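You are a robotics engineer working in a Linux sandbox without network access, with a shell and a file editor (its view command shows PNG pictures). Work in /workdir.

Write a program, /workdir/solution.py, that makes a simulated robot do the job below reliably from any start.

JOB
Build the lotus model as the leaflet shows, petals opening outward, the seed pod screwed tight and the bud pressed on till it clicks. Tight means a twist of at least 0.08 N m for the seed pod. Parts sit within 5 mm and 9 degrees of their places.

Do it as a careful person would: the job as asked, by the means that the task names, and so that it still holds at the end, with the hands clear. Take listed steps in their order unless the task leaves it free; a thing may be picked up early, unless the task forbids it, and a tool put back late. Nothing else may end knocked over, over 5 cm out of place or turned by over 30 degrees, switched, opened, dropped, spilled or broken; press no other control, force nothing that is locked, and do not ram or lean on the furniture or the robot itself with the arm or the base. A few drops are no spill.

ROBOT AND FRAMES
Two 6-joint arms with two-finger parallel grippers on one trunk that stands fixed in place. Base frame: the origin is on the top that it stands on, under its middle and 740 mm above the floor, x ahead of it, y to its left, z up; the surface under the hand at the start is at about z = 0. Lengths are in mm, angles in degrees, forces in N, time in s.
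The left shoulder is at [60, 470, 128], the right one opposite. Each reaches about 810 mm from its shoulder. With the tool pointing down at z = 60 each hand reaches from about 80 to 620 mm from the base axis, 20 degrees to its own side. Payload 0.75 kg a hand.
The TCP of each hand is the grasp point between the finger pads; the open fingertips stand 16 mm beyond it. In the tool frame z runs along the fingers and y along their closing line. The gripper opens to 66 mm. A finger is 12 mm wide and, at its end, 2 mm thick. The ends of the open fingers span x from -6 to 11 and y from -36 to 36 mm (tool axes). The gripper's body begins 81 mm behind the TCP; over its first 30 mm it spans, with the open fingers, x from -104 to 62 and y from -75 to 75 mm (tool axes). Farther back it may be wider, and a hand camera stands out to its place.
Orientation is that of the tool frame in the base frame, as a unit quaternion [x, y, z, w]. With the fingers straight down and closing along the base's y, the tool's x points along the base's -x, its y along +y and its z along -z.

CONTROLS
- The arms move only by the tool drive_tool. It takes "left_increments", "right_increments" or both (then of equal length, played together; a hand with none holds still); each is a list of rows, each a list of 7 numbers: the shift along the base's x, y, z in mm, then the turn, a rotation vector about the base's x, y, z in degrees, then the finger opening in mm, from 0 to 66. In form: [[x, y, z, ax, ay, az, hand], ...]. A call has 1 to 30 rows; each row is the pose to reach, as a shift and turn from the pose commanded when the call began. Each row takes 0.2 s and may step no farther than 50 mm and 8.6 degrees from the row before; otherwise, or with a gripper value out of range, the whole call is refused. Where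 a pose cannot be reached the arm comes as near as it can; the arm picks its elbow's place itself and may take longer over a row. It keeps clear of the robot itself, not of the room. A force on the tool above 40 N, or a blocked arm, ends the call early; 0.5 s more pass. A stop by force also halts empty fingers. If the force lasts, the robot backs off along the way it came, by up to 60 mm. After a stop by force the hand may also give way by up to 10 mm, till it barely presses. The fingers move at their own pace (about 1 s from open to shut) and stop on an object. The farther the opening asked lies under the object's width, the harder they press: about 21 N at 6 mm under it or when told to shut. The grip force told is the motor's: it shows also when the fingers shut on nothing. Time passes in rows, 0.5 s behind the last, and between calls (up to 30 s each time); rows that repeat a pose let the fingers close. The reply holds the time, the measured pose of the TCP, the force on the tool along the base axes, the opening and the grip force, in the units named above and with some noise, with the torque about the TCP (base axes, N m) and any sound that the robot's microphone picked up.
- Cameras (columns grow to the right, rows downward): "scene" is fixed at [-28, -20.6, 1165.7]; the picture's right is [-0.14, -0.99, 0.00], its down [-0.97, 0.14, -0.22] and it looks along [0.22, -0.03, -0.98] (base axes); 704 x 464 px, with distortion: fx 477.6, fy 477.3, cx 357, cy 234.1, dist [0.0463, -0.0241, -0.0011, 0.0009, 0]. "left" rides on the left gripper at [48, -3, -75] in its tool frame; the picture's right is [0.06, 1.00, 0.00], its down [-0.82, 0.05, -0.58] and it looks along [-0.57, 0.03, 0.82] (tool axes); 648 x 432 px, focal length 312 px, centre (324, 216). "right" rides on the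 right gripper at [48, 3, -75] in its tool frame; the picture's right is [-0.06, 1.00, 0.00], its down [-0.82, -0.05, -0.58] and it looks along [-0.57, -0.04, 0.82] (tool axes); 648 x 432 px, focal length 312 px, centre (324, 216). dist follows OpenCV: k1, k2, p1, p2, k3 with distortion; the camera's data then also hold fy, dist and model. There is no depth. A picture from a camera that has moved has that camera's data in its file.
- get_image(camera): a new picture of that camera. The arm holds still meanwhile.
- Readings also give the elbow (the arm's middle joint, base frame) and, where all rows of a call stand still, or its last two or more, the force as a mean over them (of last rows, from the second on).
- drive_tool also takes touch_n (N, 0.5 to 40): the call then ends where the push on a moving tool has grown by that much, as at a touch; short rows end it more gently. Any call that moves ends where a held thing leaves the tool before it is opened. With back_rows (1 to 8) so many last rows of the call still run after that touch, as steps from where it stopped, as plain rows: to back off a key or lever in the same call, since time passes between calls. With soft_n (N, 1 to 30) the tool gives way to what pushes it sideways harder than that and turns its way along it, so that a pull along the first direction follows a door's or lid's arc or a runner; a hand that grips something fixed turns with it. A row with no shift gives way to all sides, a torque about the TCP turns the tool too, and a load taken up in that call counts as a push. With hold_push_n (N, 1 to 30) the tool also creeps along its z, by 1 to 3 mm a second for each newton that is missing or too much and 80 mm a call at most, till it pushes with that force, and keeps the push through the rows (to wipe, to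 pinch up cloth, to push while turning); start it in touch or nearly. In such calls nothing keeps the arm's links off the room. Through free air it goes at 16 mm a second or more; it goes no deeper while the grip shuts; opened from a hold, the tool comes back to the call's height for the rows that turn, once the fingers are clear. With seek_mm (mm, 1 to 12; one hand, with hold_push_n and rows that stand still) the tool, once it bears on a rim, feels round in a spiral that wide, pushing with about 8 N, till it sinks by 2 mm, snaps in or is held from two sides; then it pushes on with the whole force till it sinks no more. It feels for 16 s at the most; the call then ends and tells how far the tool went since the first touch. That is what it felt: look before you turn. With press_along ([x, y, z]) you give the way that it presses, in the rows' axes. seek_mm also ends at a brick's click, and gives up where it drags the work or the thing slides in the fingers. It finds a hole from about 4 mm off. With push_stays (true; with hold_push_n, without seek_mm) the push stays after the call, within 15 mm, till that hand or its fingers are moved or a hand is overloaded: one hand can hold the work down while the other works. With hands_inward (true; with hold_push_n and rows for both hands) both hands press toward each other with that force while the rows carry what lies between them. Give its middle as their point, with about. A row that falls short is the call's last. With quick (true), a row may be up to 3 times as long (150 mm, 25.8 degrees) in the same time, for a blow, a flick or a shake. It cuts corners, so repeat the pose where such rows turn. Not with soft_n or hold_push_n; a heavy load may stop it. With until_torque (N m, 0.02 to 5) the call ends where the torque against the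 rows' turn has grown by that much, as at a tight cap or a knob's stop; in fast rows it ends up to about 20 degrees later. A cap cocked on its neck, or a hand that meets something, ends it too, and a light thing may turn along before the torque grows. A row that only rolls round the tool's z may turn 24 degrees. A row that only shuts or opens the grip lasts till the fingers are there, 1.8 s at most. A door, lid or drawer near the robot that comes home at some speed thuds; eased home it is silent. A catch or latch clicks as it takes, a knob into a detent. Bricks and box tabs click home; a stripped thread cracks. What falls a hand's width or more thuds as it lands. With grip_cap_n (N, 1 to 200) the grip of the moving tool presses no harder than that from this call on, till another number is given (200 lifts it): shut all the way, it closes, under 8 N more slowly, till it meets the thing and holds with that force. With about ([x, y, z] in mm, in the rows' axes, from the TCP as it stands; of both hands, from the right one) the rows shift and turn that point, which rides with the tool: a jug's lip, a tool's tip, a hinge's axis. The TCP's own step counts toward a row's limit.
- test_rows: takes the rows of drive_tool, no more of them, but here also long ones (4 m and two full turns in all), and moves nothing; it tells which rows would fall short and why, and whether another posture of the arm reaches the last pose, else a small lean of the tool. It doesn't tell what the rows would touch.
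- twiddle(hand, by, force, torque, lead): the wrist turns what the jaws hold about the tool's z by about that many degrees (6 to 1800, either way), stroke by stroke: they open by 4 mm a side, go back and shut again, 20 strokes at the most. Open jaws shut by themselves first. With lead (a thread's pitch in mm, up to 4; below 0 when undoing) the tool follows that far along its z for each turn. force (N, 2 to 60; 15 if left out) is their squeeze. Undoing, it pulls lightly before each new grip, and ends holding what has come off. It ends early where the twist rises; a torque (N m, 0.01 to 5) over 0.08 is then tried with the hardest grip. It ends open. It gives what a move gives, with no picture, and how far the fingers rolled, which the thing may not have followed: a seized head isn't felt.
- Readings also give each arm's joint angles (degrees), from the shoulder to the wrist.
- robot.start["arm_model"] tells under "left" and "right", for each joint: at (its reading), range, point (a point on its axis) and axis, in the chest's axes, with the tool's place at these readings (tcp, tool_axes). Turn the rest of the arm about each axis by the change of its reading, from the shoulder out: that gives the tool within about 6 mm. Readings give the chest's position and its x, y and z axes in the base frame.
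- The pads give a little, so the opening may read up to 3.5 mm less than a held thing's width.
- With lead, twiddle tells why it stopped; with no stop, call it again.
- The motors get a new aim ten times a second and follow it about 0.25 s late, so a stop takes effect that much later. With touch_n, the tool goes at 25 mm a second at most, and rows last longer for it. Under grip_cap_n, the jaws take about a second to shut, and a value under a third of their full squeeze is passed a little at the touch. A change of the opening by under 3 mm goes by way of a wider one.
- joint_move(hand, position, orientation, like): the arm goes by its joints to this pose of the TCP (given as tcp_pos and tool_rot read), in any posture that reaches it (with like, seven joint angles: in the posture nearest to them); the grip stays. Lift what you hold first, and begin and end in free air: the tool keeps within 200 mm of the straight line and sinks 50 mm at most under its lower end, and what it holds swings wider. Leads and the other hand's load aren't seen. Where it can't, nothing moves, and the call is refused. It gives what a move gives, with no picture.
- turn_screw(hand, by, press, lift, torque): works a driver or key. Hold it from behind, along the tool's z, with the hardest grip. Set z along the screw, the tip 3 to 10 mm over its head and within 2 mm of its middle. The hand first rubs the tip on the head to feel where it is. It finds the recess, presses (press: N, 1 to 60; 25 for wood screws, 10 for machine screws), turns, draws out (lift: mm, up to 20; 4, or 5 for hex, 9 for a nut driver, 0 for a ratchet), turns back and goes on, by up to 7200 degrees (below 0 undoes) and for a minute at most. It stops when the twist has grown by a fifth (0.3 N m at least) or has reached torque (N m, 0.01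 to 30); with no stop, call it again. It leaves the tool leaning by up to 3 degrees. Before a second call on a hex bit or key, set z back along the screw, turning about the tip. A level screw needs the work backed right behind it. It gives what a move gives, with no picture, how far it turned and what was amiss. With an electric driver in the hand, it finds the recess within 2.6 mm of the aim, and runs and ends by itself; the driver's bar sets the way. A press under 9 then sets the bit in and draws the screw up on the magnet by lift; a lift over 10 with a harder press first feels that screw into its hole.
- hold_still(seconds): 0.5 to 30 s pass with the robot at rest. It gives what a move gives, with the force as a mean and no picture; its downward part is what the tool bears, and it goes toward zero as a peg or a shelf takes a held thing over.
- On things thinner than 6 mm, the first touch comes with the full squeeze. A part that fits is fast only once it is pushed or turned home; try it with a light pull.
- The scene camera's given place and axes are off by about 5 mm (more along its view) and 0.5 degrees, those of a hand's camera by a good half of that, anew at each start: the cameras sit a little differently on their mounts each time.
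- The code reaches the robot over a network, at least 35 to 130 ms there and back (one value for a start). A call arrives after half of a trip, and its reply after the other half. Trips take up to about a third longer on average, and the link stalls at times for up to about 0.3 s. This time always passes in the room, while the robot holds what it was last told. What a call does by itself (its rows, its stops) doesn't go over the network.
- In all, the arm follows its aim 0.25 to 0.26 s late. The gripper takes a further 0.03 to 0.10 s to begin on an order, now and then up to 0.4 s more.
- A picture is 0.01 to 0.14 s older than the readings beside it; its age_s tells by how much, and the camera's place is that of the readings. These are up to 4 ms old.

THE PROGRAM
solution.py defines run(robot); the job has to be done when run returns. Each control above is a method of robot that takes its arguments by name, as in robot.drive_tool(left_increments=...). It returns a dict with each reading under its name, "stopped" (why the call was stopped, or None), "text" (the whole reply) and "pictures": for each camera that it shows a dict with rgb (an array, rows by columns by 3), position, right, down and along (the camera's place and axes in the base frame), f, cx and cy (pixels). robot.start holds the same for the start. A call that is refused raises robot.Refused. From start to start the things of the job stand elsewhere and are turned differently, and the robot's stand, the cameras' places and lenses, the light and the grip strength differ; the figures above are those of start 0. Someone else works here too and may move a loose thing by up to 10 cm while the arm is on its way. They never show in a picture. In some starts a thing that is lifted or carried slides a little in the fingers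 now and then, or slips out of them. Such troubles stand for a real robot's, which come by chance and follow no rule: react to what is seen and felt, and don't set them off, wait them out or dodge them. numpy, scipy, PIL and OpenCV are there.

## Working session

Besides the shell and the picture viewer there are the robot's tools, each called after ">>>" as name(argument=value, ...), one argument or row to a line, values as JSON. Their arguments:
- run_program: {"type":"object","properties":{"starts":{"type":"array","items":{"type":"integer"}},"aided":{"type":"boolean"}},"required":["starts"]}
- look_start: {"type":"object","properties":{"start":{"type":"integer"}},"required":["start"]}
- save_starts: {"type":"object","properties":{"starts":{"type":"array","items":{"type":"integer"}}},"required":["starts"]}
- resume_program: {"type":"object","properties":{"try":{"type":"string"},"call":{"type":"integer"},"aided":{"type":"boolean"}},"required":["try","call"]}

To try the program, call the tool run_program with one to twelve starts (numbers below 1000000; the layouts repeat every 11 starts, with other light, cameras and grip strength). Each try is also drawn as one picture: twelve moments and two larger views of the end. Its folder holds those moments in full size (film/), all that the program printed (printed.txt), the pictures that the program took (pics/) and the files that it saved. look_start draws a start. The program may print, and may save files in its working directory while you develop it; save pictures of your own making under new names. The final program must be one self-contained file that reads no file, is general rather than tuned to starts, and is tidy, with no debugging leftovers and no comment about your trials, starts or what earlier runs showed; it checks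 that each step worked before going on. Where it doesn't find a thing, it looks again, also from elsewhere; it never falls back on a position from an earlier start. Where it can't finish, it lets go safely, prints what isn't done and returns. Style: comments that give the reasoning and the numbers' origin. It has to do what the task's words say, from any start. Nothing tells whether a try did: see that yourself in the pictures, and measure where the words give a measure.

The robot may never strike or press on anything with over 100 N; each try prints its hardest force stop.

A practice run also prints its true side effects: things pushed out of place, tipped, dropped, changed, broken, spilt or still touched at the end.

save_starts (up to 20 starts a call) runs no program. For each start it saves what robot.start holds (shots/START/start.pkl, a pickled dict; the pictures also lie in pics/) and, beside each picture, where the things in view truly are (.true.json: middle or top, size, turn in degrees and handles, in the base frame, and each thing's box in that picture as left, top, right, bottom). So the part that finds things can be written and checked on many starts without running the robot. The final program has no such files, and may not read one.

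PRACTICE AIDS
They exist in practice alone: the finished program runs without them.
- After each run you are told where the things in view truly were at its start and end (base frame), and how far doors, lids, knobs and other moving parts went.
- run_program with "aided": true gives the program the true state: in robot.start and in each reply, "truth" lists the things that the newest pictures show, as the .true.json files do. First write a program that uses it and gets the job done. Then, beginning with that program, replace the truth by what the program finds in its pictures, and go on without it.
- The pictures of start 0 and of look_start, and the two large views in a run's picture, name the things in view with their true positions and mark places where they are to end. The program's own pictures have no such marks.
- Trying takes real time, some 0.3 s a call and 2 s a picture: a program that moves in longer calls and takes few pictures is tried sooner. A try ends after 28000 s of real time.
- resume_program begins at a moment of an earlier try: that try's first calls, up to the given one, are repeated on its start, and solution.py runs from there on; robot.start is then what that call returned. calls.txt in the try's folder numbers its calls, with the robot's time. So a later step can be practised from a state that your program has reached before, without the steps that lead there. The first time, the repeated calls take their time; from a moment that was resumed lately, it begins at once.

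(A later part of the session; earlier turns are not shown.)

```bash
cd /workdir && cat src/00_head* src/10_geometry* src/20_arm*
```

```text
"""Builds the lotus model with two soft arms.

Lengths are in mm and angles in degrees.  A pose is a 4x4 matrix in the base frame.
"""
import collections
import contextlib
import functools
import itertools
import math

import cv2
import numpy as np
from scipy import ndimage, sparse
from scipy.sparse.csgraph import dijkstra
from scipy.spatial import cKDTree
from scipy.spatial.distance import cdist
from scipy.spatial.transform import Rotation

cv2.setNumThreads(1)
RAD = math.pi / 180
HANDS = ("left", "right")
X, Y, Z = np.eye(3)


class Failed(Exception):
    """A step did not work; the caller looks again or gives the step up."""


# ---------------------------------------------------------------- geometry

def pose(at=(0, 0, 0), rot=None):
    out = np.eye(4)
    out[:3, 3] = at
    if rot is not None:
        out[:3, :3] = rot
    return out


def spin(vector):
    """Rotation matrix of a rotation vector in degrees."""
    return cv2.Rodrigues(np.asarray(vector, float) * RAD)[0]


def turn_of(rot):
    """Rotation vector, in degrees, of a rotation matrix."""
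    return Rotation.from_matrix(rot).as_rotvec(degrees=True)


def turned(axis, angle):
    return pose(rot=spin(np.asarray(axis) * angle))


def inverse(frame):
    return pose(-frame[:3, :3].T @ frame[:3, 3], frame[:3, :3].T)


def apply(frame, points):
    return np.asarray(points) @ frame[:3, :3].T + frame[:3, 3]


def shifted(frame, by):
    return pose(frame[:3, 3] + by, frame[:3, :3])


def nudged(frame, twist):
    """The frame shifted by twist[:3] and turned about its own origin by twist[3:] (base axes)."""
    return pose(frame[:3, 3] + twist[:3], spin(twist[3:]) @ frame[:3, :3])


def turned_about(frame, point, twist):
    """The frame shifted by twist[:3] and turned about the point by twist[3:]."""
    return nudged(pose(point), twist) @ shifted(frame, -np.asarray(point))


def twist_between(start, end):
    return np.r_[end[:3, 3] - start[:3, 3], turn_of(end[:3, :3] @ start[:3, :3].T)]


def norm(vector):
    return float(np.linalg.norm(vector))


def unit(vector):
    return vector / np.maximum(np.linalg.norm(vector, axis=-1, keepdims=True), 1e-9)


def wrap(angle, period=360.0):
    return (angle + period / 2) % period - period / 2


def ramp(value, start, end):
    return np.clip((value - start) / (end - start), 0, 1)


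def heading(vector):
    return math.degrees(math.atan2(vector[1], vector[0]))


def angle_between(a, b):
    return math.degrees(math.acos(np.clip(unit(a) @ unit(b), -1, 1)))


def flat(angle):
    """Level unit vector with this heading."""
    return np.array([math.cos(angle * RAD), math.sin(angle * RAD), 0.0])


def hand_pose(at, yaw, pitch=0.0, roll=0.0):
    """Tool pose whose camera looks along the heading yaw; pitch 0 has the fingers straight down."""
    return pose(at, spin(Z * yaw) @ spin(Y * (180 - pitch)) @ spin(Z * roll))


# ---------------------------------------------------------------- the arms

# Link sizes, as robot.start["arm_model"] gives them: the upper arm is cranked forward.
CRANK, UPPER, FOREARM, HAND = 59.55, 300.0, 300.0, 199.75
# Joints are counted right-handed here; the left arm reads three of them mirrored.
READ_SIGNS = {"left": np.array([-1, 1, 1, -1, 1, -1]), "right": np.ones(6)}
READ_SLOTS = [0, 1, 3, 4, 5, 6]
# The arm model's ranges less a margin for sag and offsets.  The elbow is kept from full stretch, where
# the arm sways for long, and the wrist from straight, where its two rolls spin round.
LOWEST = np.array([-170, -98, 24, -165, 15, -165])
HIGHEST = np.array([170, 66, 172, 165, 120, 165])
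# Fitted to the readings of some thousand moves, in degrees: each joint's sag per N m of the arm's weight, half the
# width of its friction band (bare, and per N m), and the scatter of a small move.
SAG = np.array([0, 0.135, 0.07, 0.3, 0.27, 0])
FRICTION, LOADED_FRICTION = np.array([0.15, 0.52, 0.38, 0.09, 0.2, 0.19]), np.array([0, 0.066, 0, 0.15, 0, 0])
SCATTER = np.array([0.09, 0.16, 0.12, 0.09, 0.11, 0.11])
ROW_MM, ROW_DEG = 42.0, 7.6       # a row may step 50 mm and 8.6 degrees; friction adds to it


def about_axis(index, angles):
    c, s = np.cos(angles * RAD), np.sin(angles * RAD)
    i, j = (index + 1) % 3, (index + 2) % 3
    out = np.zeros(np.shape(angles) + (3, 3))
    out[..., index, index] = 1
    out[..., i, i] = out[..., j, j] = c
    out[..., j, i], out[..., i, j] = s, -s
    return out


def chain(shoulder, joints):
    """Tool poses, joint axes and points on those axes, for joint angles of shape (..., 6)."""
    joints = np.asarray(joints, float)
    rot = np.eye(3)
    at = np.broadcast_to(shoulder, joints.shape[:-1] + (3,))
    links = ((2, (0, 0, 0)), (1, (CRANK, 0, UPPER)), (1, (0, 0, FOREARM)),
             (2, (0, 0, 0)), (1, (0, 0, 0)), (2, (0, 0, HAND)))
    axes, points = [], []
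    for k, (axis, link) in enumerate(links):
        rot = rot @ about_axis(axis, joints[..., k])
        axes.append(rot[..., axis])
        points.append(at)
        at = at + rot @ np.array(link, float)
    tool = np.zeros(joints.shape[:-1] + (4, 4))
    tool[..., :3, :3], tool[..., :3, 3], tool[..., 3, 3] = rot, at, 1
    return tool, np.stack(axes, -2), np.stack(points, -2)


def unchain(shoulder, tools):
    """Joint angles for tool poses of shape (..., 4, 4), elbow up and wrist bent forward; NaN out of reach."""
    x, y, z = np.moveaxis(tools[..., :3, 3] - HAND * tools[..., :3, 2] - shoulder, -1, 0)
    upper, crank = math.hypot(CRANK, UPPER), math.atan2(CRANK, UPPER)
    bend = (x * x + y * y + z * z - upper ** 2 - FOREARM ** 2) / (2 * upper * FOREARM)
    bend = np.arccos(np.where(abs(bend) < 1, bend, np.nan))
    lean = np.arctan2(np.hypot(x, y), z) - np.arctan2(FOREARM * np.sin(bend), upper + FOREARM * np.cos(bend))
    swing = np.arctan2(y, x)
    rest = np.swapaxes(about_axis(2, swing / RAD) @ about_axis(1, (lean + bend) / RAD), -1, -2) @ tools[..., :3, :3]
    return np.stack([swing, lean - crank, bend + crank, np.arctan2(rest[..., 1, 2], rest[..., 0, 2]),
                     np.arccos(np.clip(rest[..., 2, 2], -1, 1)), np.arctan2(rest[..., 2, 1], -rest[..., 2, 0])], -1) / RAD


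def within_range(joints, give=0.0):
    return np.all((joints > LOWEST - give) & (joints < HIGHEST + give), axis=-1)


def strain(joints):
    """A cost for postures near a joint's limit, infinite beyond it."""
    near = ramp(np.minimum(joints - LOWEST, HIGHEST - joints), np.array([20, 20, 26, 25, 21, 25]), 0)
    return np.where(within_range(joints), (near ** 2) @ [2, 2, 3, 2, 3, 2] + ramp(abs(joints[..., 3]), 80, 170), np.inf)


class Arm:
    """One arm: where it truly is, and how to get it to a place in spite of friction.

    The readings are off by a fixed angle in each joint and a slight tilt of the arm's foot.
    Calibration fills in `offsets`, `foot` and `mount`; all poses in and out are then true ones.
    """

    def __init__(self, link, name):
        self.link, self.name = link, name
        self.side = 1 if name == "left" else -1
        start = link.robot.start
        self.shoulder = np.add(start["arm_model"][name]["point"][1], start["chest position"]).round()
        self.offsets = np.zeros(6)
        self.foot = np.eye(4)
        self.mount = np.eye(4)             # correction to the camera's given place, in the tool frame
        self.white = None                  # the table's colour to its camera
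        self.gap = min(66.0, start[name + "_opening"])
        self.extra_friction = np.zeros(6)  # learnt on the way
        self.read(start)
        self.forget_aim()

    def read(self, reply):
        """The TCP's place is read finer than the joint angles, so the joints are fitted to it."""
        coarse = np.array(reply[self.name + "_joint angles"])[READ_SLOTS] * READ_SIGNS[self.name]
        tool, axes, points = chain(self.shoulder, coarse)
        told = pose(reply[self.name + "_tcp_pos"], Rotation.from_quat(reply[self.name + "_tool_rot"]).as_matrix())
        weight = np.r_[[1 / 0.12] * 3, [1 / 0.06] * 3]
        jacobian = np.c_[np.cross(axes, tool[:3, 3] - points) * RAD, axes].T * weight[:, None]
        self.joints = coarse + np.linalg.solve(jacobian.T @ jacobian + np.eye(6) / 0.04 ** 2,
                                               jacobian.T @ (weight * twist_between(tool, told)))
        self.opening = reply[self.name + "_opening"]

    @property
    def tool(self):
        return self.tool_at(self.joints)

    def place(self, view=None):
        """The tool's pose, now or when the picture was taken."""
        return view.tools[self] if view else self.tool

    def tool_at(self, joints):
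        return self.foot @ chain(self.shoulder, joints + self.offsets)[0]

    def joints_for(self, tools):
        return unchain(self.shoulder, inverse(self.foot) @ tools) - self.offsets

    def weight(self, joints):
        """The torque, in N m, that the weights of upper arm, forearm and hand (13, 12 and 10 N) put on each joint."""
        tool, axes, points = chain(self.shoulder, joints)
        middles = np.array([points[1:3].mean(0), points[[2, 4]].mean(0), apply(tool, (-15, 0, -115))])
        borne = np.array([13, 12, 10]) * (np.arange(6)[:, None] <= [1, 2, 5])
        return np.einsum("jm,jmi,ji->j", borne, np.cross(middles - points[:, None], -Z), axes) / 1000

    def sag(self, joints):
        return SAG * self.weight(joints)

    def friction(self, joints):
        return FRICTION + LOADED_FRICTION * abs(self.weight(joints)) + self.extra_friction

    def pull(self):
        """How far each motor's aim lies beyond its joint."""
        return self.aim + self.sag(self.joints) - self.joints

    def forget_aim(self):
        """After a stop or a call that moves by itself, the aim is about where the arm is."""
        self.aim, self.doubt = self.joints - self.sag(self.joints), 1.0

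    def learn(self, start, aims):
        """Corrects the reckoned aim and the friction by a share of what a free move missed; most of a miss is chance."""
        expected = start
        for aim in aims:
            middle, band = aim + self.sag(aim), self.friction(aim)
            expected = np.clip(expected, middle - band, middle + band)
        miss, pull = self.joints - expected, (middle - expected) / band
        self.aim, self.doubt = self.aim + max(0.22, self.doubt) * miss, 0.6 * self.doubt
        change = np.sign(pull) * (abs(pull) > 0.85) * np.clip(miss, -0.3, 0.3)
        self.extra_friction = np.clip(self.extra_friction - 0.05 * change, -FRICTION / 2, FRICTION)

    def aims_along(self, path, gain=6.0):
        """Aims that lead each joint by its friction band in the direction in which it has to move."""
        band = self.friction(self.joints)
        pull, before, aims = np.clip(self.pull(), -band, band), self.joints, []
        for joints in path:
            band = self.friction(joints)
            pull = np.clip(pull + gain * (joints - before), -band, band)
            aims.append(joints + pull - self.sag(joints))
            before = joints
        return aims

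    def rows(self, aims):
        """drive_tool rows for these aims, with more rows put in where a step is too long."""
        fine, before = [], self.aim
        for aim in aims:
            step = twist_between(*chain(self.shoulder, [before, aim])[0])
            count = max(1, math.ceil(max(norm(step[:3]) / 48, norm(step[3:]) / 8.3)))
            fine += [before + (aim - before) * k / count for k in range(1, count + 1)]
            before = aim
        return fine

    def paced(self, path, speed=1.0, start=None):
        """Resamples a path of joint angles into rows that speed up and slow down gently."""
        path = np.vstack([self.joints if start is None else start, *path])
        dense = np.vstack([np.linspace(a, b, 2 + int(np.abs(b - a).max() / 2))[1:] for a, b in zip(path, path[1:])])
        dense = np.vstack([path[:1], dense])
        tools = chain(self.shoulder, dense)[0]
        turns = Rotation.from_matrix(tools[1:, :3, :3] @ tools[:-1, :3, :3].transpose(0, 2, 1)).magnitude() / RAD
        steps = np.max([np.linalg.norm(np.diff(tools[:, :3, 3], axis=0), axis=1) / ROW_MM, turns / ROW_DEG,
                        np.abs(np.diff(dense, axis=0)).max(1) / 10], axis=0) / speed
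        along = np.r_[0, np.cumsum(steps + 1e-9)]
        count = math.ceil(along[-1] + 1.5)
        pace = np.minimum(np.minimum(np.arange(count) + 1, count - np.arange(count)) * 0.45 - 0.2, 1)
        while pace.sum() < along[-1]:
            pace = np.insert(pace, len(pace) // 2, 1)
        stops = np.cumsum(pace) / pace.sum() * along[-1]
        return list(np.stack([np.interp(stops, along, dense[:, k]) for k in range(6)], 1))

    def line(self, start, end):
        """Joint angles along a straight move of the TCP from the joints `start`; None if out of range."""
        first = self.tool_at(start)
        twist = twist_between(first, end)
        count = 1 + int(max(norm(twist[:3]) / 7, norm(twist[3:]) / 6))
        path = self.joints_for(np.array([nudged(first, twist * k / count) for k in range(1, count + 1)]))
        smooth = abs(np.diff(np.vstack([start, path]), axis=0)).max() < 35
        return list(path) if smooth and within_range(path, give=4).all() else None

    def follow(self, path, speed=1.0, rest=0, **options):
        aims = self.aims_along(self.paced(path, speed))
        return self.link.drive({self: aims + aims[-1:] * rest}, **options)

    def slide(self, *tools, speed=0.3, **options):
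        """Moves the TCP straight from pose to pose."""
        path = [self.joints]
        for tool in tools:
            leg = self.line(path[-1], tool)
            if leg is None:
                raise Failed("the %s arm can't reach that far" % self.name)
            path += leg
        return self.follow(path[1:], speed, **options)

    def lean_on(self, tool):
        """Adds to the aim what is missing to a pose.  Repeated, it presses ever harder on what blocks the way,
        by some 1.4 N for each mm added, and straight on it: whatever drifts aside is brought back."""
        missing = self.joints_for(tool) - self.joints
        if not abs(missing).max() < 8:
            raise Failed("the %s arm is at the end of its range" % self.name)
        return self.link.drive({self: [self.aim + missing * k / 3 for k in (1, 2, 3)]}, free=False)

    def miss(self, goal, point, slack):
        """How far `point` (tool frame) is from its goal, in units of the slack: sideways, up (mm) and turn."""
        weight = 1 / np.repeat(slack, (2, 1, 3))
        return weight * twist_between(self.tool @ pose(point), goal @ pose(point)), weight

    def trim(self, goal, point, slack, **options):
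        """One small move toward a pose.

        Every joint that moves lands a little off, so only the set of joints that promises the
        smallest error is moved, which mostly leaves the stiff-running shoulder alone.
        """
        error, weight = self.miss(goal, point, slack)
        _, axes, points = chain(self.shoulder, self.joints + self.offsets)
        jacobian = np.c_[np.cross(axes, apply(self.tool, point) - points) * RAD, axes].T * weight[:, None]
        noise = ((jacobian * SCATTER) ** 2).sum(0)
        best, least = None, np.inf
        for chosen in np.array(list(itertools.product((False, True), repeat=6)))[1:]:
            part = jacobian[:, chosen]
            step = np.linalg.solve(part.T @ part + 0.05 * np.eye(chosen.sum()), part.T @ error)
            cost = norm(error - part @ step) ** 2 + 0.7 * noise[chosen].sum()
            if cost < least:
                best, least = np.zeros(6), cost
                best[chosen] = step
        if not within_range(self.joints + best, give=5):
            raise Failed("the %s arm is at the end of its range" % self.name)
        aim = self.aims_along([self.joints + best], gain=12.0)[0]
        return self.link.drive({self: [(self.aim + aim) / 2, aim]}, **options)

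    def settle(self, goal, point, slack, tries):
        """Trims the pose till `point` is within the slack; tells how many slacks are left."""
        for attempt in range(tries + 1):
            error = self.miss(goal, point, slack)[0]
            left = max(norm(error[:2]), abs(error[2]), norm(error[3:]))
            if left < 1 or attempt == tries:
                return left
            self.trim(goal, point, slack)

    def relax(self, gap=None, **options):
        """Takes the aim back to where the arm is, so that it neither presses nor creeps on; then moves the fingers."""
        self.link.drive({self: [self.joints - self.sag(self.joints)]}, free=False)
        if gap is not None:
            self.grip(gap, **options)

    def grip(self, gap, **options):
        """Moves only the fingers; such a row lasts till they are there."""
        self.gap = float(np.clip(gap, 0, 66))
        return self.link.drive({self: [self.aim] * 2}, free=False, **options)


class Link:
    """The calls to the robot; keeps both arms' readings and aims up to date."""

    def __init__(self, robot):
        self.robot, self.heard = robot, ""
        self.arms = [Arm(self, name) for name in HANDS]

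    def call(self, control, **arguments):
        try:
            reply = getattr(self.robot, control)(**arguments)
        except self.robot.Refused as refusal:
            raise Failed("a call was refused (%s)" % refusal) from refusal
        self.heard += str(reply.get("heard", ""))
        for arm in self.arms:
            arm.read(reply)
        return reply

    def drive(self, moves, free=True, may_stop=False, **options):
        """Plays aims, given per arm.  `free`: nothing is touched, so the move tells about aim and friction."""
        while any(len(aims) for aims in moves.values()):
            moves = {arm: arm.rows(aims) for arm, aims in moves.items()}
            count = max(len(aims) for aims in moves.values())
            count = math.ceil(count / math.ceil(count / 21))        # 21 rows turn less than half a turn
            played = {arm: (aims + (aims[-1:] or [arm.aim]) * count)[:count] for arm, aims in moves.items()}
            moves = {arm: aims[count:] for arm, aims in moves.items()}
            starts, arguments = {arm: arm.joints for arm in moves}, {}
            for arm, aims in played.items():
                first, *tools = chain(arm.shoulder, [arm.aim] + aims)[0]
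                arguments[arm.name + "_increments"] = [[*twist_between(first, tool).tolist(), arm.gap] for tool in tools]
            reply = self.call("drive_tool", **arguments, **options)
            cut = reply["stopped"] or any("out of reach" in key for key in reply)
            for arm, aims in played.items():
                arm.aim = aims[-1]
                if cut:
                    arm.forget_aim()
                elif free:
                    arm.learn(starts[arm], aims)
            if cut and not may_stop:
                raise Failed("a move was cut short (%s)" % (reply["stopped"] or "out of reach"))
            if cut:
                break
        return reply

    def look(self, arm):
        return View(arm, self.robot.get_image(camera=arm.name)["pictures"][arm.name])
```

```bash
cd /workdir && cat src/30_calib* src/40_shape* src/45_parts*
```

```text
# ---------------------------------------------------------------- pictures and calibration

class View:
    """A hand camera's picture.  Its true pose follows the arm's calibration."""

    def __init__(self, arm, picture):
        self.arm, self.joints = arm, arm.joints.copy()
        self.hands = {each: (each.joints.copy(), each.opening) for each in arm.link.arms}
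        self.white = None
        self.shift = np.zeros(3)           # how far things seem displaced in it, against the other arm's pictures
        self.rgb = np.ascontiguousarray(picture["rgb"], np.uint8)
        axes = np.array([picture["right"], picture["down"], picture["along"]], float).T
        self.told = pose(picture["position"], Rotation.from_matrix(axes).as_matrix())
        self.f = picture["f"]
        self.centre = np.array([picture["cx"], picture["cy"]]) - 0.5      # pixel centres lie on whole numbers
        self.locate()

    def locate(self):
        self.tools = {arm: arm.tool_at(joints) for arm, (joints, _) in self.hands.items()}
        self.tool = self.tools[self.arm]
        in_tool = inverse(chain(self.arm.shoulder, self.joints)[0]) @ self.told
        mount = self.arm.mount
        self.camera = self.tool @ pose(in_tool[:3, 3] + mount[:3, 3], mount[:3, :3] @ in_tool[:3, :3])
        self.eye = self.camera[:3, 3]

    def project(self, points):
        local = (np.asarray(points) - self.camera[:3, 3]) @ self.camera[:3, :3]
        depth = np.maximum(local[..., 2:], 1e-3)
        return self.f * local[..., :2] / depth + self.centre

    def rays(self, pixels):
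        pixels = np.asarray(pixels, float)
        local = np.concatenate([(pixels - self.centre) / self.f, np.ones(pixels.shape[:-1] + (1,))], -1)
        return unit(local @ self.camera[:3, :3].T)

    def frames(self, points, border=3):
        """Which of the points fall inside the picture."""
        pixels = self.project(points)
        return np.all((pixels > border) & (pixels < np.array(self.rgb.shape[1::-1]) - 1 - border), axis=-1)

    def sample(self, pixels):
        pixels = np.asarray(pixels, np.float32)
        return cv2.remap(self.rgb, pixels[..., 0], pixels[..., 1], cv2.INTER_LINEAR, borderMode=cv2.BORDER_REPLICATE)


def feature_tracks(views):
    """SIFT features followed through the views, as (view index, track index, pixel) arrays."""
    sift = cv2.SIFT_create(800, contrastThreshold=0.025, enable_precise_upscale=True)
    found = []
    for view in views:
        same = np.array([other.rgb.max(2) for other in views if other.arm is view.arm])
        fingers = cv2.dilate((np.percentile(same, 75, axis=0) < 85).astype(np.uint8), np.ones((11, 11), np.uint8))
        keys, codes = sift.detectAndCompute(cv2.cvtColor(view.rgb, cv2.COLOR_RGB2GRAY), 1 - fingers)
        codes = np.zeros((0, 128), np.float32) if codes is None else np.sqrt(codes / codes.sum(1, keepdims=True))
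        found.append((np.array([key.pt for key in keys]).reshape(-1, 2), codes))
    parent = {}

    def root(node):
        while parent.setdefault(node, node) != node:
            parent[node] = parent[parent[node]]
            node = parent[node]
        return node

    for i, j in itertools.combinations(range(len(views)), 2):
        (pixels_i, codes_i), (pixels_j, codes_j) = found[i], found[j]
        if min(len(codes_i), len(codes_j)) < 20:
            continue
        distance = 2 - 2 * codes_i @ codes_j.T
        rows, nearest = np.arange(len(codes_i)), distance.argmin(1)
        best = distance[rows, nearest]
        mutual = distance.argmin(0)[nearest] == rows
        distance[rows, nearest] = 9
        a = rows[mutual & (best < 0.55 * distance.min(1))]
        b = nearest[a]
        # The readings are good to some degrees, which rules out gross mismatches.
        ray_a, ray_b = views[i].rays(pixels_i[a]), views[j].rays(pixels_j[b])
        line = views[j].camera[:3, 3] - views[i].camera[:3, 3]
        plausible = np.abs(unit(np.cross(ray_a, ray_b)) @ line) < 55
        a, b = a[plausible], b[plausible]
        if len(a) < 16:
            continue
        _, inliers = cv2.findFundamentalMat(pixels_i[a], pixels_j[b], cv2.FM_RANSAC, 1.0, 0.99, 300)
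        if inliers is not None and inliers.sum() >= 12:
            for m, n in zip(a[inliers.ravel() > 0], b[inliers.ravel() > 0]):
                parent[root((i, m))] = root((j, n))
    groups = {}
    for node in list(parent):
        groups.setdefault(root(node), []).append(node)
    tracks = []
    for nodes in groups.values():
        seen = [i for i, _ in nodes]
        nodes = [(i, m) for i, m in nodes if seen.count(i) == 1]
        if len(nodes) >= 3:
            tracks.append(nodes)
    if len(tracks) < 80:
        raise Failed("too few features to calibrate on")
    return (np.array([i for nodes in tracks for i, _ in nodes]),
            np.array([k for k, nodes in enumerate(tracks) for _ in nodes]),
            np.array([found[i][0][m] for nodes in tracks for i, m in nodes]))


def crossing(eyes, rays, track, weight):
    """The point nearest to each track's rays, and how well they fix it."""
    across = (np.eye(3) - rays[:, :, None] * rays[:, None, :]) * weight[:, None, None]
    normal, target = np.zeros((track.max() + 1, 3, 3)), np.zeros((track.max() + 1, 3))
    np.add.at(normal, track, across)
    np.add.at(target, track, np.einsum("nij,nj->ni", across, eyes))
    return np.linalg.solve(normal + 1e-9 * np.eye(3), target[..., None])[..., 0], np.linalg.eigvalsh(normal)[:, 0]


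# Expected size of an arm's errors: six joint offsets, the foot's shift and tilt, the camera's shift and turn.
ARM_SPREAD = np.r_[0.8, 0.8, 0.8, 2, 2, 3, [0.5] * 3, 0.4, 0.4, [2.5] * 3, [0.3] * 3]
VIEW_SPREAD = np.r_[[0.18] * 3, [0.03] * 3]      # what is left over in a single view


def arm_effects(view):
    """How the camera's pose (shift, turn) changes with each of the arm's errors."""
    arm, eye = view.arm, view.camera[:3, 3]
    _, axes, points = chain(arm.shoulder, view.joints + arm.offsets)
    tool_axes, none = view.tool[:3, :3].T, np.zeros((3, 3))
    tilt = np.eye(3)[:2]
    return np.vstack([np.c_[np.cross(axes, eye - points) * RAD, axes], np.c_[np.eye(3), none],
                      np.c_[np.cross(tilt, eye - arm.shoulder) * RAD, tilt],
                      np.c_[tool_axes, none], np.c_[none, tool_axes]]).T


def calibrate(arms, views):
    """Bundle adjustment in which the cameras' poses hang on the arms' errors.  Returns the 3D features."""
    which, track, pixels = feature_tracks(views)
    count, size = len(views), len(ARM_SPREAD)
    errors, leftover = np.zeros(2 * size), np.zeros((count, 6))
    f, centre = views[0].f, views[0].centre
    for tolerance in (25, 12, 6, 3, 2, 1.2, 0.8, 0.6, 0.5, 0.5):
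        cameras = np.array([nudged(view.camera, rest) for view, rest in zip(views, leftover)])
        eyes, axes = cameras[which, :3, 3], cameras[which, :3, :3]
        rays = unit(np.einsum("nij,nj->ni", axes, np.c_[(pixels - centre) / f, np.ones(len(pixels))]))
        good = np.ones(len(track), bool)
        for _ in range(2):
            points, firmness = crossing(eyes, rays, track, good + 1e-3)
            offset = points[track] - eyes
            local = np.einsum("nij,ni->nj", axes, offset)
            depth = np.maximum(local[:, 2:], 1)
            miss = f * local[:, :2] / depth + centre - pixels
            good = (firmness[track] > 0.03) & (depth[:, 0] > 60) & (np.linalg.norm(miss, axis=1) < 5 * tolerance)
        good &= np.bincount(track, good)[track] >= 3
        weight = good / 0.35 / np.sqrt(1 + (miss ** 2).sum(1) / tolerance ** 2) / max(1, tolerance / 2)
        lens = np.zeros((len(miss), 2, 3))
        lens[:, 0, 0] = lens[:, 1, 1] = f / depth[:, 0]
        lens[:, :, 2] = -f * local[:, :2] / depth ** 2
        by_point = np.einsum("nab,ncb->nac", lens, axes) * weight[:, None, None]
        by_camera = np.concatenate([-by_point, np.cross(by_point, offset[:, None]) * RAD], 2)
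        rows, shape = np.arange(len(miss) + 1), 2 * len(miss)
        cam = sparse.bsr_matrix((by_camera, which, rows), shape=(shape, 6 * count)).tocsr()
        pnt = sparse.bsr_matrix((by_point, track, rows), shape=(shape, 3 * len(points))).tocsr()
        blocks = np.tile(1e-6 * np.eye(3), (len(points), 1, 1))
        np.add.at(blocks, track, by_point.transpose(0, 2, 1) @ by_point)
        loose = sparse.bsr_matrix((np.linalg.inv(blocks), np.arange(len(points)), np.arange(len(points) + 1)))
        residual, mixed = (miss * weight[:, None]).ravel(), cam.T @ pnt
        normal = (cam.T @ cam - mixed @ loose @ mixed.T).toarray()          # the features are solved out
        slope = cam.T @ residual - mixed @ (loose @ (pnt.T @ residual))
        effects = np.zeros((count, 6, 2 * size))
        for k, view in enumerate(views):
            first = arms.index(view.arm) * size
            effects[k, :, first:first + size] = arm_effects(view)
        effects = np.c_[effects.reshape(6 * count, -1), np.eye(6 * count)]
        prior = 1 / np.r_[ARM_SPREAD, ARM_SPREAD, np.tile(VIEW_SPREAD, count)] ** 2
        step = -np.linalg.solve(effects.T @ normal @ effects + np.diag(prior),
                                effects.T @ slope + prior * np.r_[errors, leftover.ravel()])
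        errors += step[:2 * size]
        leftover += step[2 * size:].reshape(-1, 6)
        for arm, own in zip(arms, errors.reshape(2, -1)):
            arm.offsets = own[:6].copy()
            arm.foot = pose(arm.shoulder + own[6:9], spin([*own[9:11], 0])) @ pose(-arm.shoulder)
            arm.mount = pose(own[11:14], spin(own[14:]))
        for view in views:
            view.locate()
    if np.median(np.linalg.norm(miss[good], axis=1)) > 0.6 or good.sum() < 300:
        raise Failed("the calibration does not fit the pictures")
    DEBUG('calib', errors=errors.reshape(2, -1), leftover=leftover.std(0), n=int(good.sum()), px=float(np.median(np.linalg.norm(miss[good], axis=1))), per=np.bincount(which, good).astype(int))
    return points[(np.bincount(track, good) >= 3) & (firmness > 0.1)]


# The survey, for the left arm and mirrored for the right: TCP, yaw, pitch, roll.  The views cover the
# table twice over and turn every wrist joint well, with the leaflet's print in most of them.
SURVEY = [((340, 470, 290), 0, -16, 0), ((430, 450, 270), 40, 12, 0), ((410, 420, 300), -30, 15, 15),
          ((470, 340, 270), -115, 5, 0), ((300, 330, 250), -55, 22, -20), ((270, 230, 250), 65, -5, 0),
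          ((140, 230, 290), -5, -12, 0), ((260, 250, 300), -12, -4, 0), ((380, 200, 290), -12, 8, 0),
          ((360, 130, 240), -80, -3, 0), ((300, 60, 240), 30, 10, 0), ((240, 20, 240), 0, -3, 0),
          ((210, 150, 250), -90, 0, 0), ((250, 130, 230), -15, 40, 25), ((340, 130, 230), -30, 25, -25)]
HOME = ((300, 460, 300), 0, 0, 0)


def mirrored(arm, at, yaw, pitch, roll):
    return hand_pose(np.multiply(at, [1, arm.side, 1]), yaw * arm.side, pitch, roll * arm.side)


def survey(link):
    """Each arm in turn photographs its half of the table, while the other waits at its side."""
    moves = {}
    for arm in link.arms:
        home = arm.joints_for(mirrored(arm, *HOME))
        drawn_in = np.r_[arm.joints[0], home[1:5], arm.joints[5]]       # up and back before it swings
        moves[arm] = arm.aims_along(arm.paced([drawn_in, home]))
    link.drive(moves)
    views = []
    for arm in link.arms:
        for place in SURVEY:
            arm.follow([arm.joints_for(mirrored(arm, *place))], rest=2)
            views.append(link.look(arm))
        arm.follow([arm.joints_for(mirrored(arm, *HOME))])
    return views


# ---------------------------------------------------------------- shapes and their outlines

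def lathe(profile, sides=32, at=(0, 0), squash=1.0):
    """Rings of a turned piece, from its (radius, height) profile, bottom first."""
    radius, height = np.array(profile, float).T
    around = np.arange(sides) * 2 * math.pi / sides
    return np.stack([at[0] + np.outer(radius, np.cos(around)), at[1] + squash * np.outer(radius, np.sin(around)),
                     np.outer(height, np.ones(sides))], -1)


def prism(levels):
    """Rings of a piece whose cuts are rectangles, given as (z, x from, x to, y from, y to), bottom first."""
    rings = np.array([[(x1, y0, z), (x1, y1, z), (x0, y1, z), (x0, y0, z)] for z, x0, x1, y0, y1 in levels], float)
    return capped(rings)


def capped(rings):
    return np.concatenate([rings[:1] * 0 + rings[0].mean(0), rings, rings[-1:] * 0 + rings[-1].mean(0)])


class Shape:
    """A part's surface as stacks of rings, with the outlines of its holes as marks."""

    def __init__(self, pieces, marks=(), back=None):
        self.pieces, self.marks = pieces, [np.asarray(mark, float) for mark in marks]
        corners, ends, sides, first = [], [], [], 0
        for rings in pieces:
            after = np.roll(rings, -1, 1)
            corners.append(np.stack([rings[:-1], after[:-1], after[1:], rings[1:]], 2).reshape(-1, 4, 3))
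            face = first + np.arange(len(corners[-1])).reshape(len(rings) - 1, -1)
            first += face.size
            ends += [np.stack([rings[1:-1], after[1:-1]], 2), np.stack([rings[:-1], rings[1:]], 2)]
            sides += [np.stack([face[:-1], face[1:]], 2), np.stack([np.roll(face, 1, 1), face], 2)]
        self.corners = np.concatenate(corners)
        self.middles = self.corners.mean(1)
        self.normals = unit(np.cross(self.corners[:, 2] - self.corners[:, 0], self.corners[:, 3] - self.corners[:, 1]))
        self.ends = np.concatenate([part.reshape(-1, 2, 3) for part in ends])
        self.sides = np.concatenate([part.reshape(-1, 2) for part in sides])
        self.bisectors = unit(self.normals[self.sides].sum(1))
        self.sharp = np.einsum("ni,ni->n", *self.normals[self.sides.T]) < 0.5
        # On a thin part the edges of the back face hardly show beside the rim, so they are left out.
        area = np.linalg.norm(np.cross(*(self.corners[:, 2:] - self.corners[:, :2]).transpose(1, 0, 2)), axis=1)
        self.sides = np.take_along_axis(self.sides, np.argsort(area[self.sides], 1), 1)
        self.faint = self.sharp & (self.normals[self.sides[:, 1]] @ (np.zeros(3) if back is None else back) > 0.3)
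        self.centre = (self.corners.min((0, 1)) + self.corners.max((0, 1))) / 2
        self.half = self.corners.max((0, 1)) - self.centre
        self.radius = np.linalg.norm(self.corners - self.centre, axis=2).max()

    def facing(self, eye):
        return np.einsum("ni,ni->n", self.normals, eye - self.middles) > 0

    def hides(self, eye, points):
        """Which of the points lie behind this shape, seen from the eye (all in the shape's frame)."""
        quads = self.corners[self.facing(eye)] - eye
        rays, hidden = (points - eye).astype(np.float32), np.zeros(len(points), bool)
        for a, b, c in ((quads[:, 0], quads[:, 1], quads[:, 2]), (quads[:, 0], quads[:, 2], quads[:, 3])):
            walls = np.stack([np.cross(b, a), np.cross(c, b), np.cross(a, c)]).astype(np.float32)
            volume = np.einsum("ni,ni->n", walls[0], c)
            share = rays @ walls.transpose(0, 2, 1)
            hidden |= ((share.min(0) >= 0) & (share.sum(0) > volume) & (volume > 1e-3)).any(1)
        return hidden

    def outline(self, eye, spacing):
        """Points on the lines that show from the eye, each with the direction that leads off the part.

        Their kind is 0 for the contour, 1 for a sharp edge within it and 2 for the rim of a hole.
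        """
        front = self.facing(eye)[self.sides]
        chosen = ((front[:, 0] != front[:, 1]) | (self.sharp & front[:, 0])) & ~(self.faint & front[:, 0])
        ends, outward, kind = [self.ends[chosen]], [self.bisectors[chosen]], [front[chosen].all(1).astype(int)]
        for mark in self.marks:
            if unit(eye - mark[0])[2] > 0.25:
                ends.append(np.stack([mark, np.roll(mark, -1, 0)], 1))
                outward.append(mark.mean(0) - ends[-1].mean(1))
                kind.append(np.full(len(mark), 2))
        ends, outward, kind = np.concatenate(ends), np.concatenate(outward), np.concatenate(kind)
        across = np.cross(ends[:, 1] - ends[:, 0], unit(ends.mean(1) - eye))
        length = np.linalg.norm(across, axis=1)
        along = np.cumsum(length)
        stops = np.arange(spacing / 2, along[-1], spacing)
        edge = np.searchsorted(along, stops)
        share = ((along[edge] - stops) / length[edge])[:, None]
        points = ends[edge, 0] * share + ends[edge, 1] * (1 - share)
        across = unit(across[edge])
        across *= np.sign(np.einsum("ni,ni->n", across, outward[edge]))[:, None]
        shown = ~self.hides(eye, points + 0.35 * across + 1.5 * unit(eye - points))
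        return points[shown], across[shown], kind[edge][shown]

    def probes(self):
        """Some thirty points spread over the surface."""
        points = self.skin(self.radius / 6)[0]
        return points[::max(1, len(points) // 30)]

    def tree(self):
        return cKDTree(self.skin(max(2.0, self.radius / 45))[0])

    @functools.lru_cache(None)
    def skin(self, spacing):
        """Points all over the surface, about that far apart, and their normals."""
        points, normals = [], []
        for quad, normal in zip(self.corners, self.normals):
            a, b = (np.linspace(0, 1, 2 + int(max(norm(quad[i] - quad[j]), norm(quad[k] - quad[m])) * 2 / spacing))
                    for i, j, k, m in ((0, 1, 2, 3), (0, 3, 1, 2)))
            a, b = a[:, None, None], b[None, :, None]
            points.append(((quad[0] * (1 - a) + quad[1] * a) * (1 - b) + (quad[3] * (1 - a) + quad[2] * a) * b).reshape(-1, 3))
            normals.append(np.tile(normal, (len(points[-1]), 1)))
        points, normals = np.concatenate(points), np.concatenate(normals)
        kept = np.unique(np.round(points / spacing), axis=0, return_index=True)[1]
        return points[kept], normals[kept]


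# ---------------------------------------------------------------- the parts
# All sizes are measured on the parts in close pictures.  A part's origin is the middle of its foot,
# and its z points up when it sits in the model.

def circle(at, radius, sides, z):
    return lathe([(radius, z)], sides, at)[0]


def block(x, y, deep, wide, bottom, top):
    return prism([(z, x - deep / 2, x + deep / 2, y - wide / 2, y + wide / 2) for z in (bottom, top)])


def slot_frame(radius, angle):
    return turned(Z, angle) @ pose((radius, 0, HUB_TOP))


BASE_TOP = 26.0
HOLES = {"stem": (-30.0, 12.0), "leaf": (33.8, -45.8), "stalk": (79.0, 24.0)}
HUB_TOP, POST_TOP, STUD_TOP, STALK_SHOULDER, STALK_TOP = 93.6, 107.7, 115.6, 135.0, 143.0
SLOTS = {"large": [slot_frame(27.53, 30 + 60 * k) for k in range(6)],
         "small": [slot_frame(17.82, 60 * k) for k in range(6)]}
SLOT_MOUTH = np.array([(2.72, -5.22, 0), (2.72, 5.22, 0), (-2.72, 5.22, 0), (-2.72, -5.22, 0)])


class Blade:
    """A petal: a cupped blade on a flat tab.  The blade leans toward +x, its hollow side facing -x."""
    STATIONS = np.array([0, .1, .2, .3, .4, .5, .6, .7, .8, .88, .95, 1])
    THICK, TAB_THICK, TAB_WIDE = 2.4, 3.4, 8.85

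    def __init__(self, tab, knee, length, lean, cup, half_widths):
        self.tab, self.cup, self.half_widths = tab, cup, half_widths
        self.share = np.linspace(0, 1, 101)
        self.lean = np.polyval(lean, self.share - 0.5) * RAD
        steps = np.stack([np.sin(self.lean), 0 * self.lean, np.cos(self.lean)], 1) * length / 100
        self.spine = [knee[0], 0, knee[1]] + np.cumsum(steps, 0) - steps

    def cut(self, share, across):
        """Points of the hollow face at this share of the length (across: -1 to 1), and its normal there."""
        k = int(round(share * 100))
        normal = np.array([-math.cos(self.lean[k]), 0, math.sin(self.lean[k])])
        y = np.asarray(across, float) * np.interp(share, self.STATIONS, self.half_widths)
        return self.spine[k] + np.outer(y, Y) + np.outer(np.polyval(self.cup, share - 0.5) * y ** 2, normal), normal

    def shape(self):
        cuts = [self.cut(share, np.linspace(-1, 1, 7)) for share in self.STATIONS]
        rings = np.array([np.vstack([face - normal * self.THICK, face[::-1]]) for face, normal in cuts])
        tab = [(z, -self.TAB_THICK / 2, self.TAB_THICK / 2, -self.TAB_WIDE / 2, self.TAB_WIDE / 2) for z in (0, self.tab)]
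        return Shape([prism(tab), capped(rings)], back=X)


BLADES = {"large": Blade(16.5, (-1.26, 16.1), 78.2, (-11.7, -33.8, 54.5), (0.0021, 0.0142),
                         (4.8, 10.35, 15.5, 20.1, 23.5, 25.25, 24.95, 22.35, 17.6, 12.2, 6.2, 0.3)),
          "small": Blade(16.5, (-0.96, 15.8), 65.3, (-9.9, -30.1, 25.9), (0.0013, 0.0145),
                         (5.3, 8.35, 11.3, 13.9, 15.8, 16.65, 16.3, 14.55, 11.45, 7.95, 4.1, 0.3))}

SHAPES = {
    "base": Shape([lathe([(0, 0), (100, 0), (100, 23.6), (97.6, BASE_TOP), (0, BASE_TOP)], 64, squash=0.76)],
                  [circle(HOLES["stem"], 9.76, 6, BASE_TOP), circle(HOLES["leaf"], 5.5, 16, BASE_TOP),
                   circle(HOLES["stalk"], 6.7, 16, BASE_TOP)]),
    "leaf": Shape([lathe([(0, 0), (3.9, 0), (3.9, 43), (44.4, 49.2), (44.4, 50.9), (8.66, 46.5), (8.66, 58.1),
                          (7.5, 61.6), (4.3, 65.1), (0, 66.2)], 40)], back=-Z),
    "stem": Shape([lathe([(0, 0), (7.9, 0), (7.9, 21.8), (0, 21.8)], 6),
                   lathe([(6.2, 21.8), (6.2, 79.6), (29.3, 79.6), (32.9, 83.2), (32.9, 92.7), (31.9, HUB_TOP), (7.9, HUB_TOP),
                          (7.9, 106.7), (6.9, POST_TOP), (2.75, POST_TOP), (2.75, 114.8), (1.9, STUD_TOP), (0, STUD_TOP)], 40)],
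                  [apply(slot, SLOT_MOUTH) for slots in SLOTS.values() for slot in slots]),
    "ring": Shape([lathe([(8.4, 0), (12.2, 0), (12.2, 12.3), (17.8, 23.7), (15.8, 23.7), (11.7, 14.3), (8.4, 14.3), (8.4, 0)], 24)]),
    "pod": Shape([lathe([(0, 0), (9.65, 0), (9.65, 8), (15.85, 20.8), (15.85, 30.6), (14.75, 31.7), (0, 31.7)], 24)]),
    "stalk": Shape([lathe([(0, 0), (4.9, 0), (4.9, STALK_SHOULDER), (2.95, STALK_SHOULDER), (2.95, 142), (1.95, STALK_TOP),
                           (0, STALK_TOP)], 16)]),
    "bud": Shape([lathe([(0, 0), (8.45, 0), (8.45, 9.1), (14, 15.1), (16.6, 25.5), (16.5, 32), (14.6, 38.1), (12.5, 44.1),
                         (8.7, 50.1), (5.1, 55.1), (0, 60.4)], 24)]),
    "large": BLADES["large"].shape(), "small": BLADES["small"].shape(),
    # The trays carry two slotted rails and blocks with a hole; the leaflet leans back by 30 degrees.
    "left tray": Shape([block(0, 0, 220, 300, 0, 8), block(-85, 41.5, 24, 188, 8, 24), block(15, 41.5, 24, 188, 8, 24),
                        block(60.5, -112, 32, 32, 8, 30)]),
    "right tray": Shape([block(0, 0, 220, 300, 0, 8), block(-70, -55, 24, 156, 8, 24), block(15, -55, 24, 156, 8, 24),
                         block(62, 98, 32, 32, 8, 30), block(88, -20, 32, 32, 8, 30)]),
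    "leaflet": Shape([prism([(0, 0, 190, -210, 210), (267, 154, 157, -210, 210)])]),
    # The robot's own fixed parts: an arm's foot, and the pole of the scene camera.
    "foot": Shape([lathe([(0, 0), (112, 0), (112, 22), (74, 22), (74, 75), (52, 78), (52, 135), (0, 135)], 16)]),
    "pole": Shape([lathe([(0, 0), (58, 0), (58, 25), (32, 45), (32, 700), (0, 700)], 12)])}


NAMES = {"base": "base", "leaf": "leaf", "stem": "flower stem", "ring": "stamen ring", "pod": "seed pod", "large": "large petal",
         "small": "small petal", "stalk": "bud stalk", "bud": "bud"}
FINGERTIPS = np.array([3.0, 0, 12])        # the middle of the patch that holds, in the tool frame


def finger_cut(z):
    """A finger's cut at this height in the tool frame: x from, x to, how far its pad falls back, its thickness."""
    back = 16 - z
    return -2 - 0.32 * back, 8.2 + 0.28 * back, 0.09 * back, np.interp(back, (0, 24, 46, 68, 82), (1.7, 10, 17.5, 21, 24))


@functools.lru_cache(None)
def fingers(opening):
    """The two fingers in the tool frame: they taper to 10 x 1.7 mm, and their pads toe in by 5 degrees."""
    cuts = [(z, *finger_cut(z)) for z in (-66, -52, -30, -8, 16)]
    rings = prism([(z, low, high, opening / 2 + pad, opening / 2 + pad + thick) for z, low, high, pad, thick in cuts])
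    return Shape([rings, (rings * [1, -1, 1])[:, ::-1]])
```

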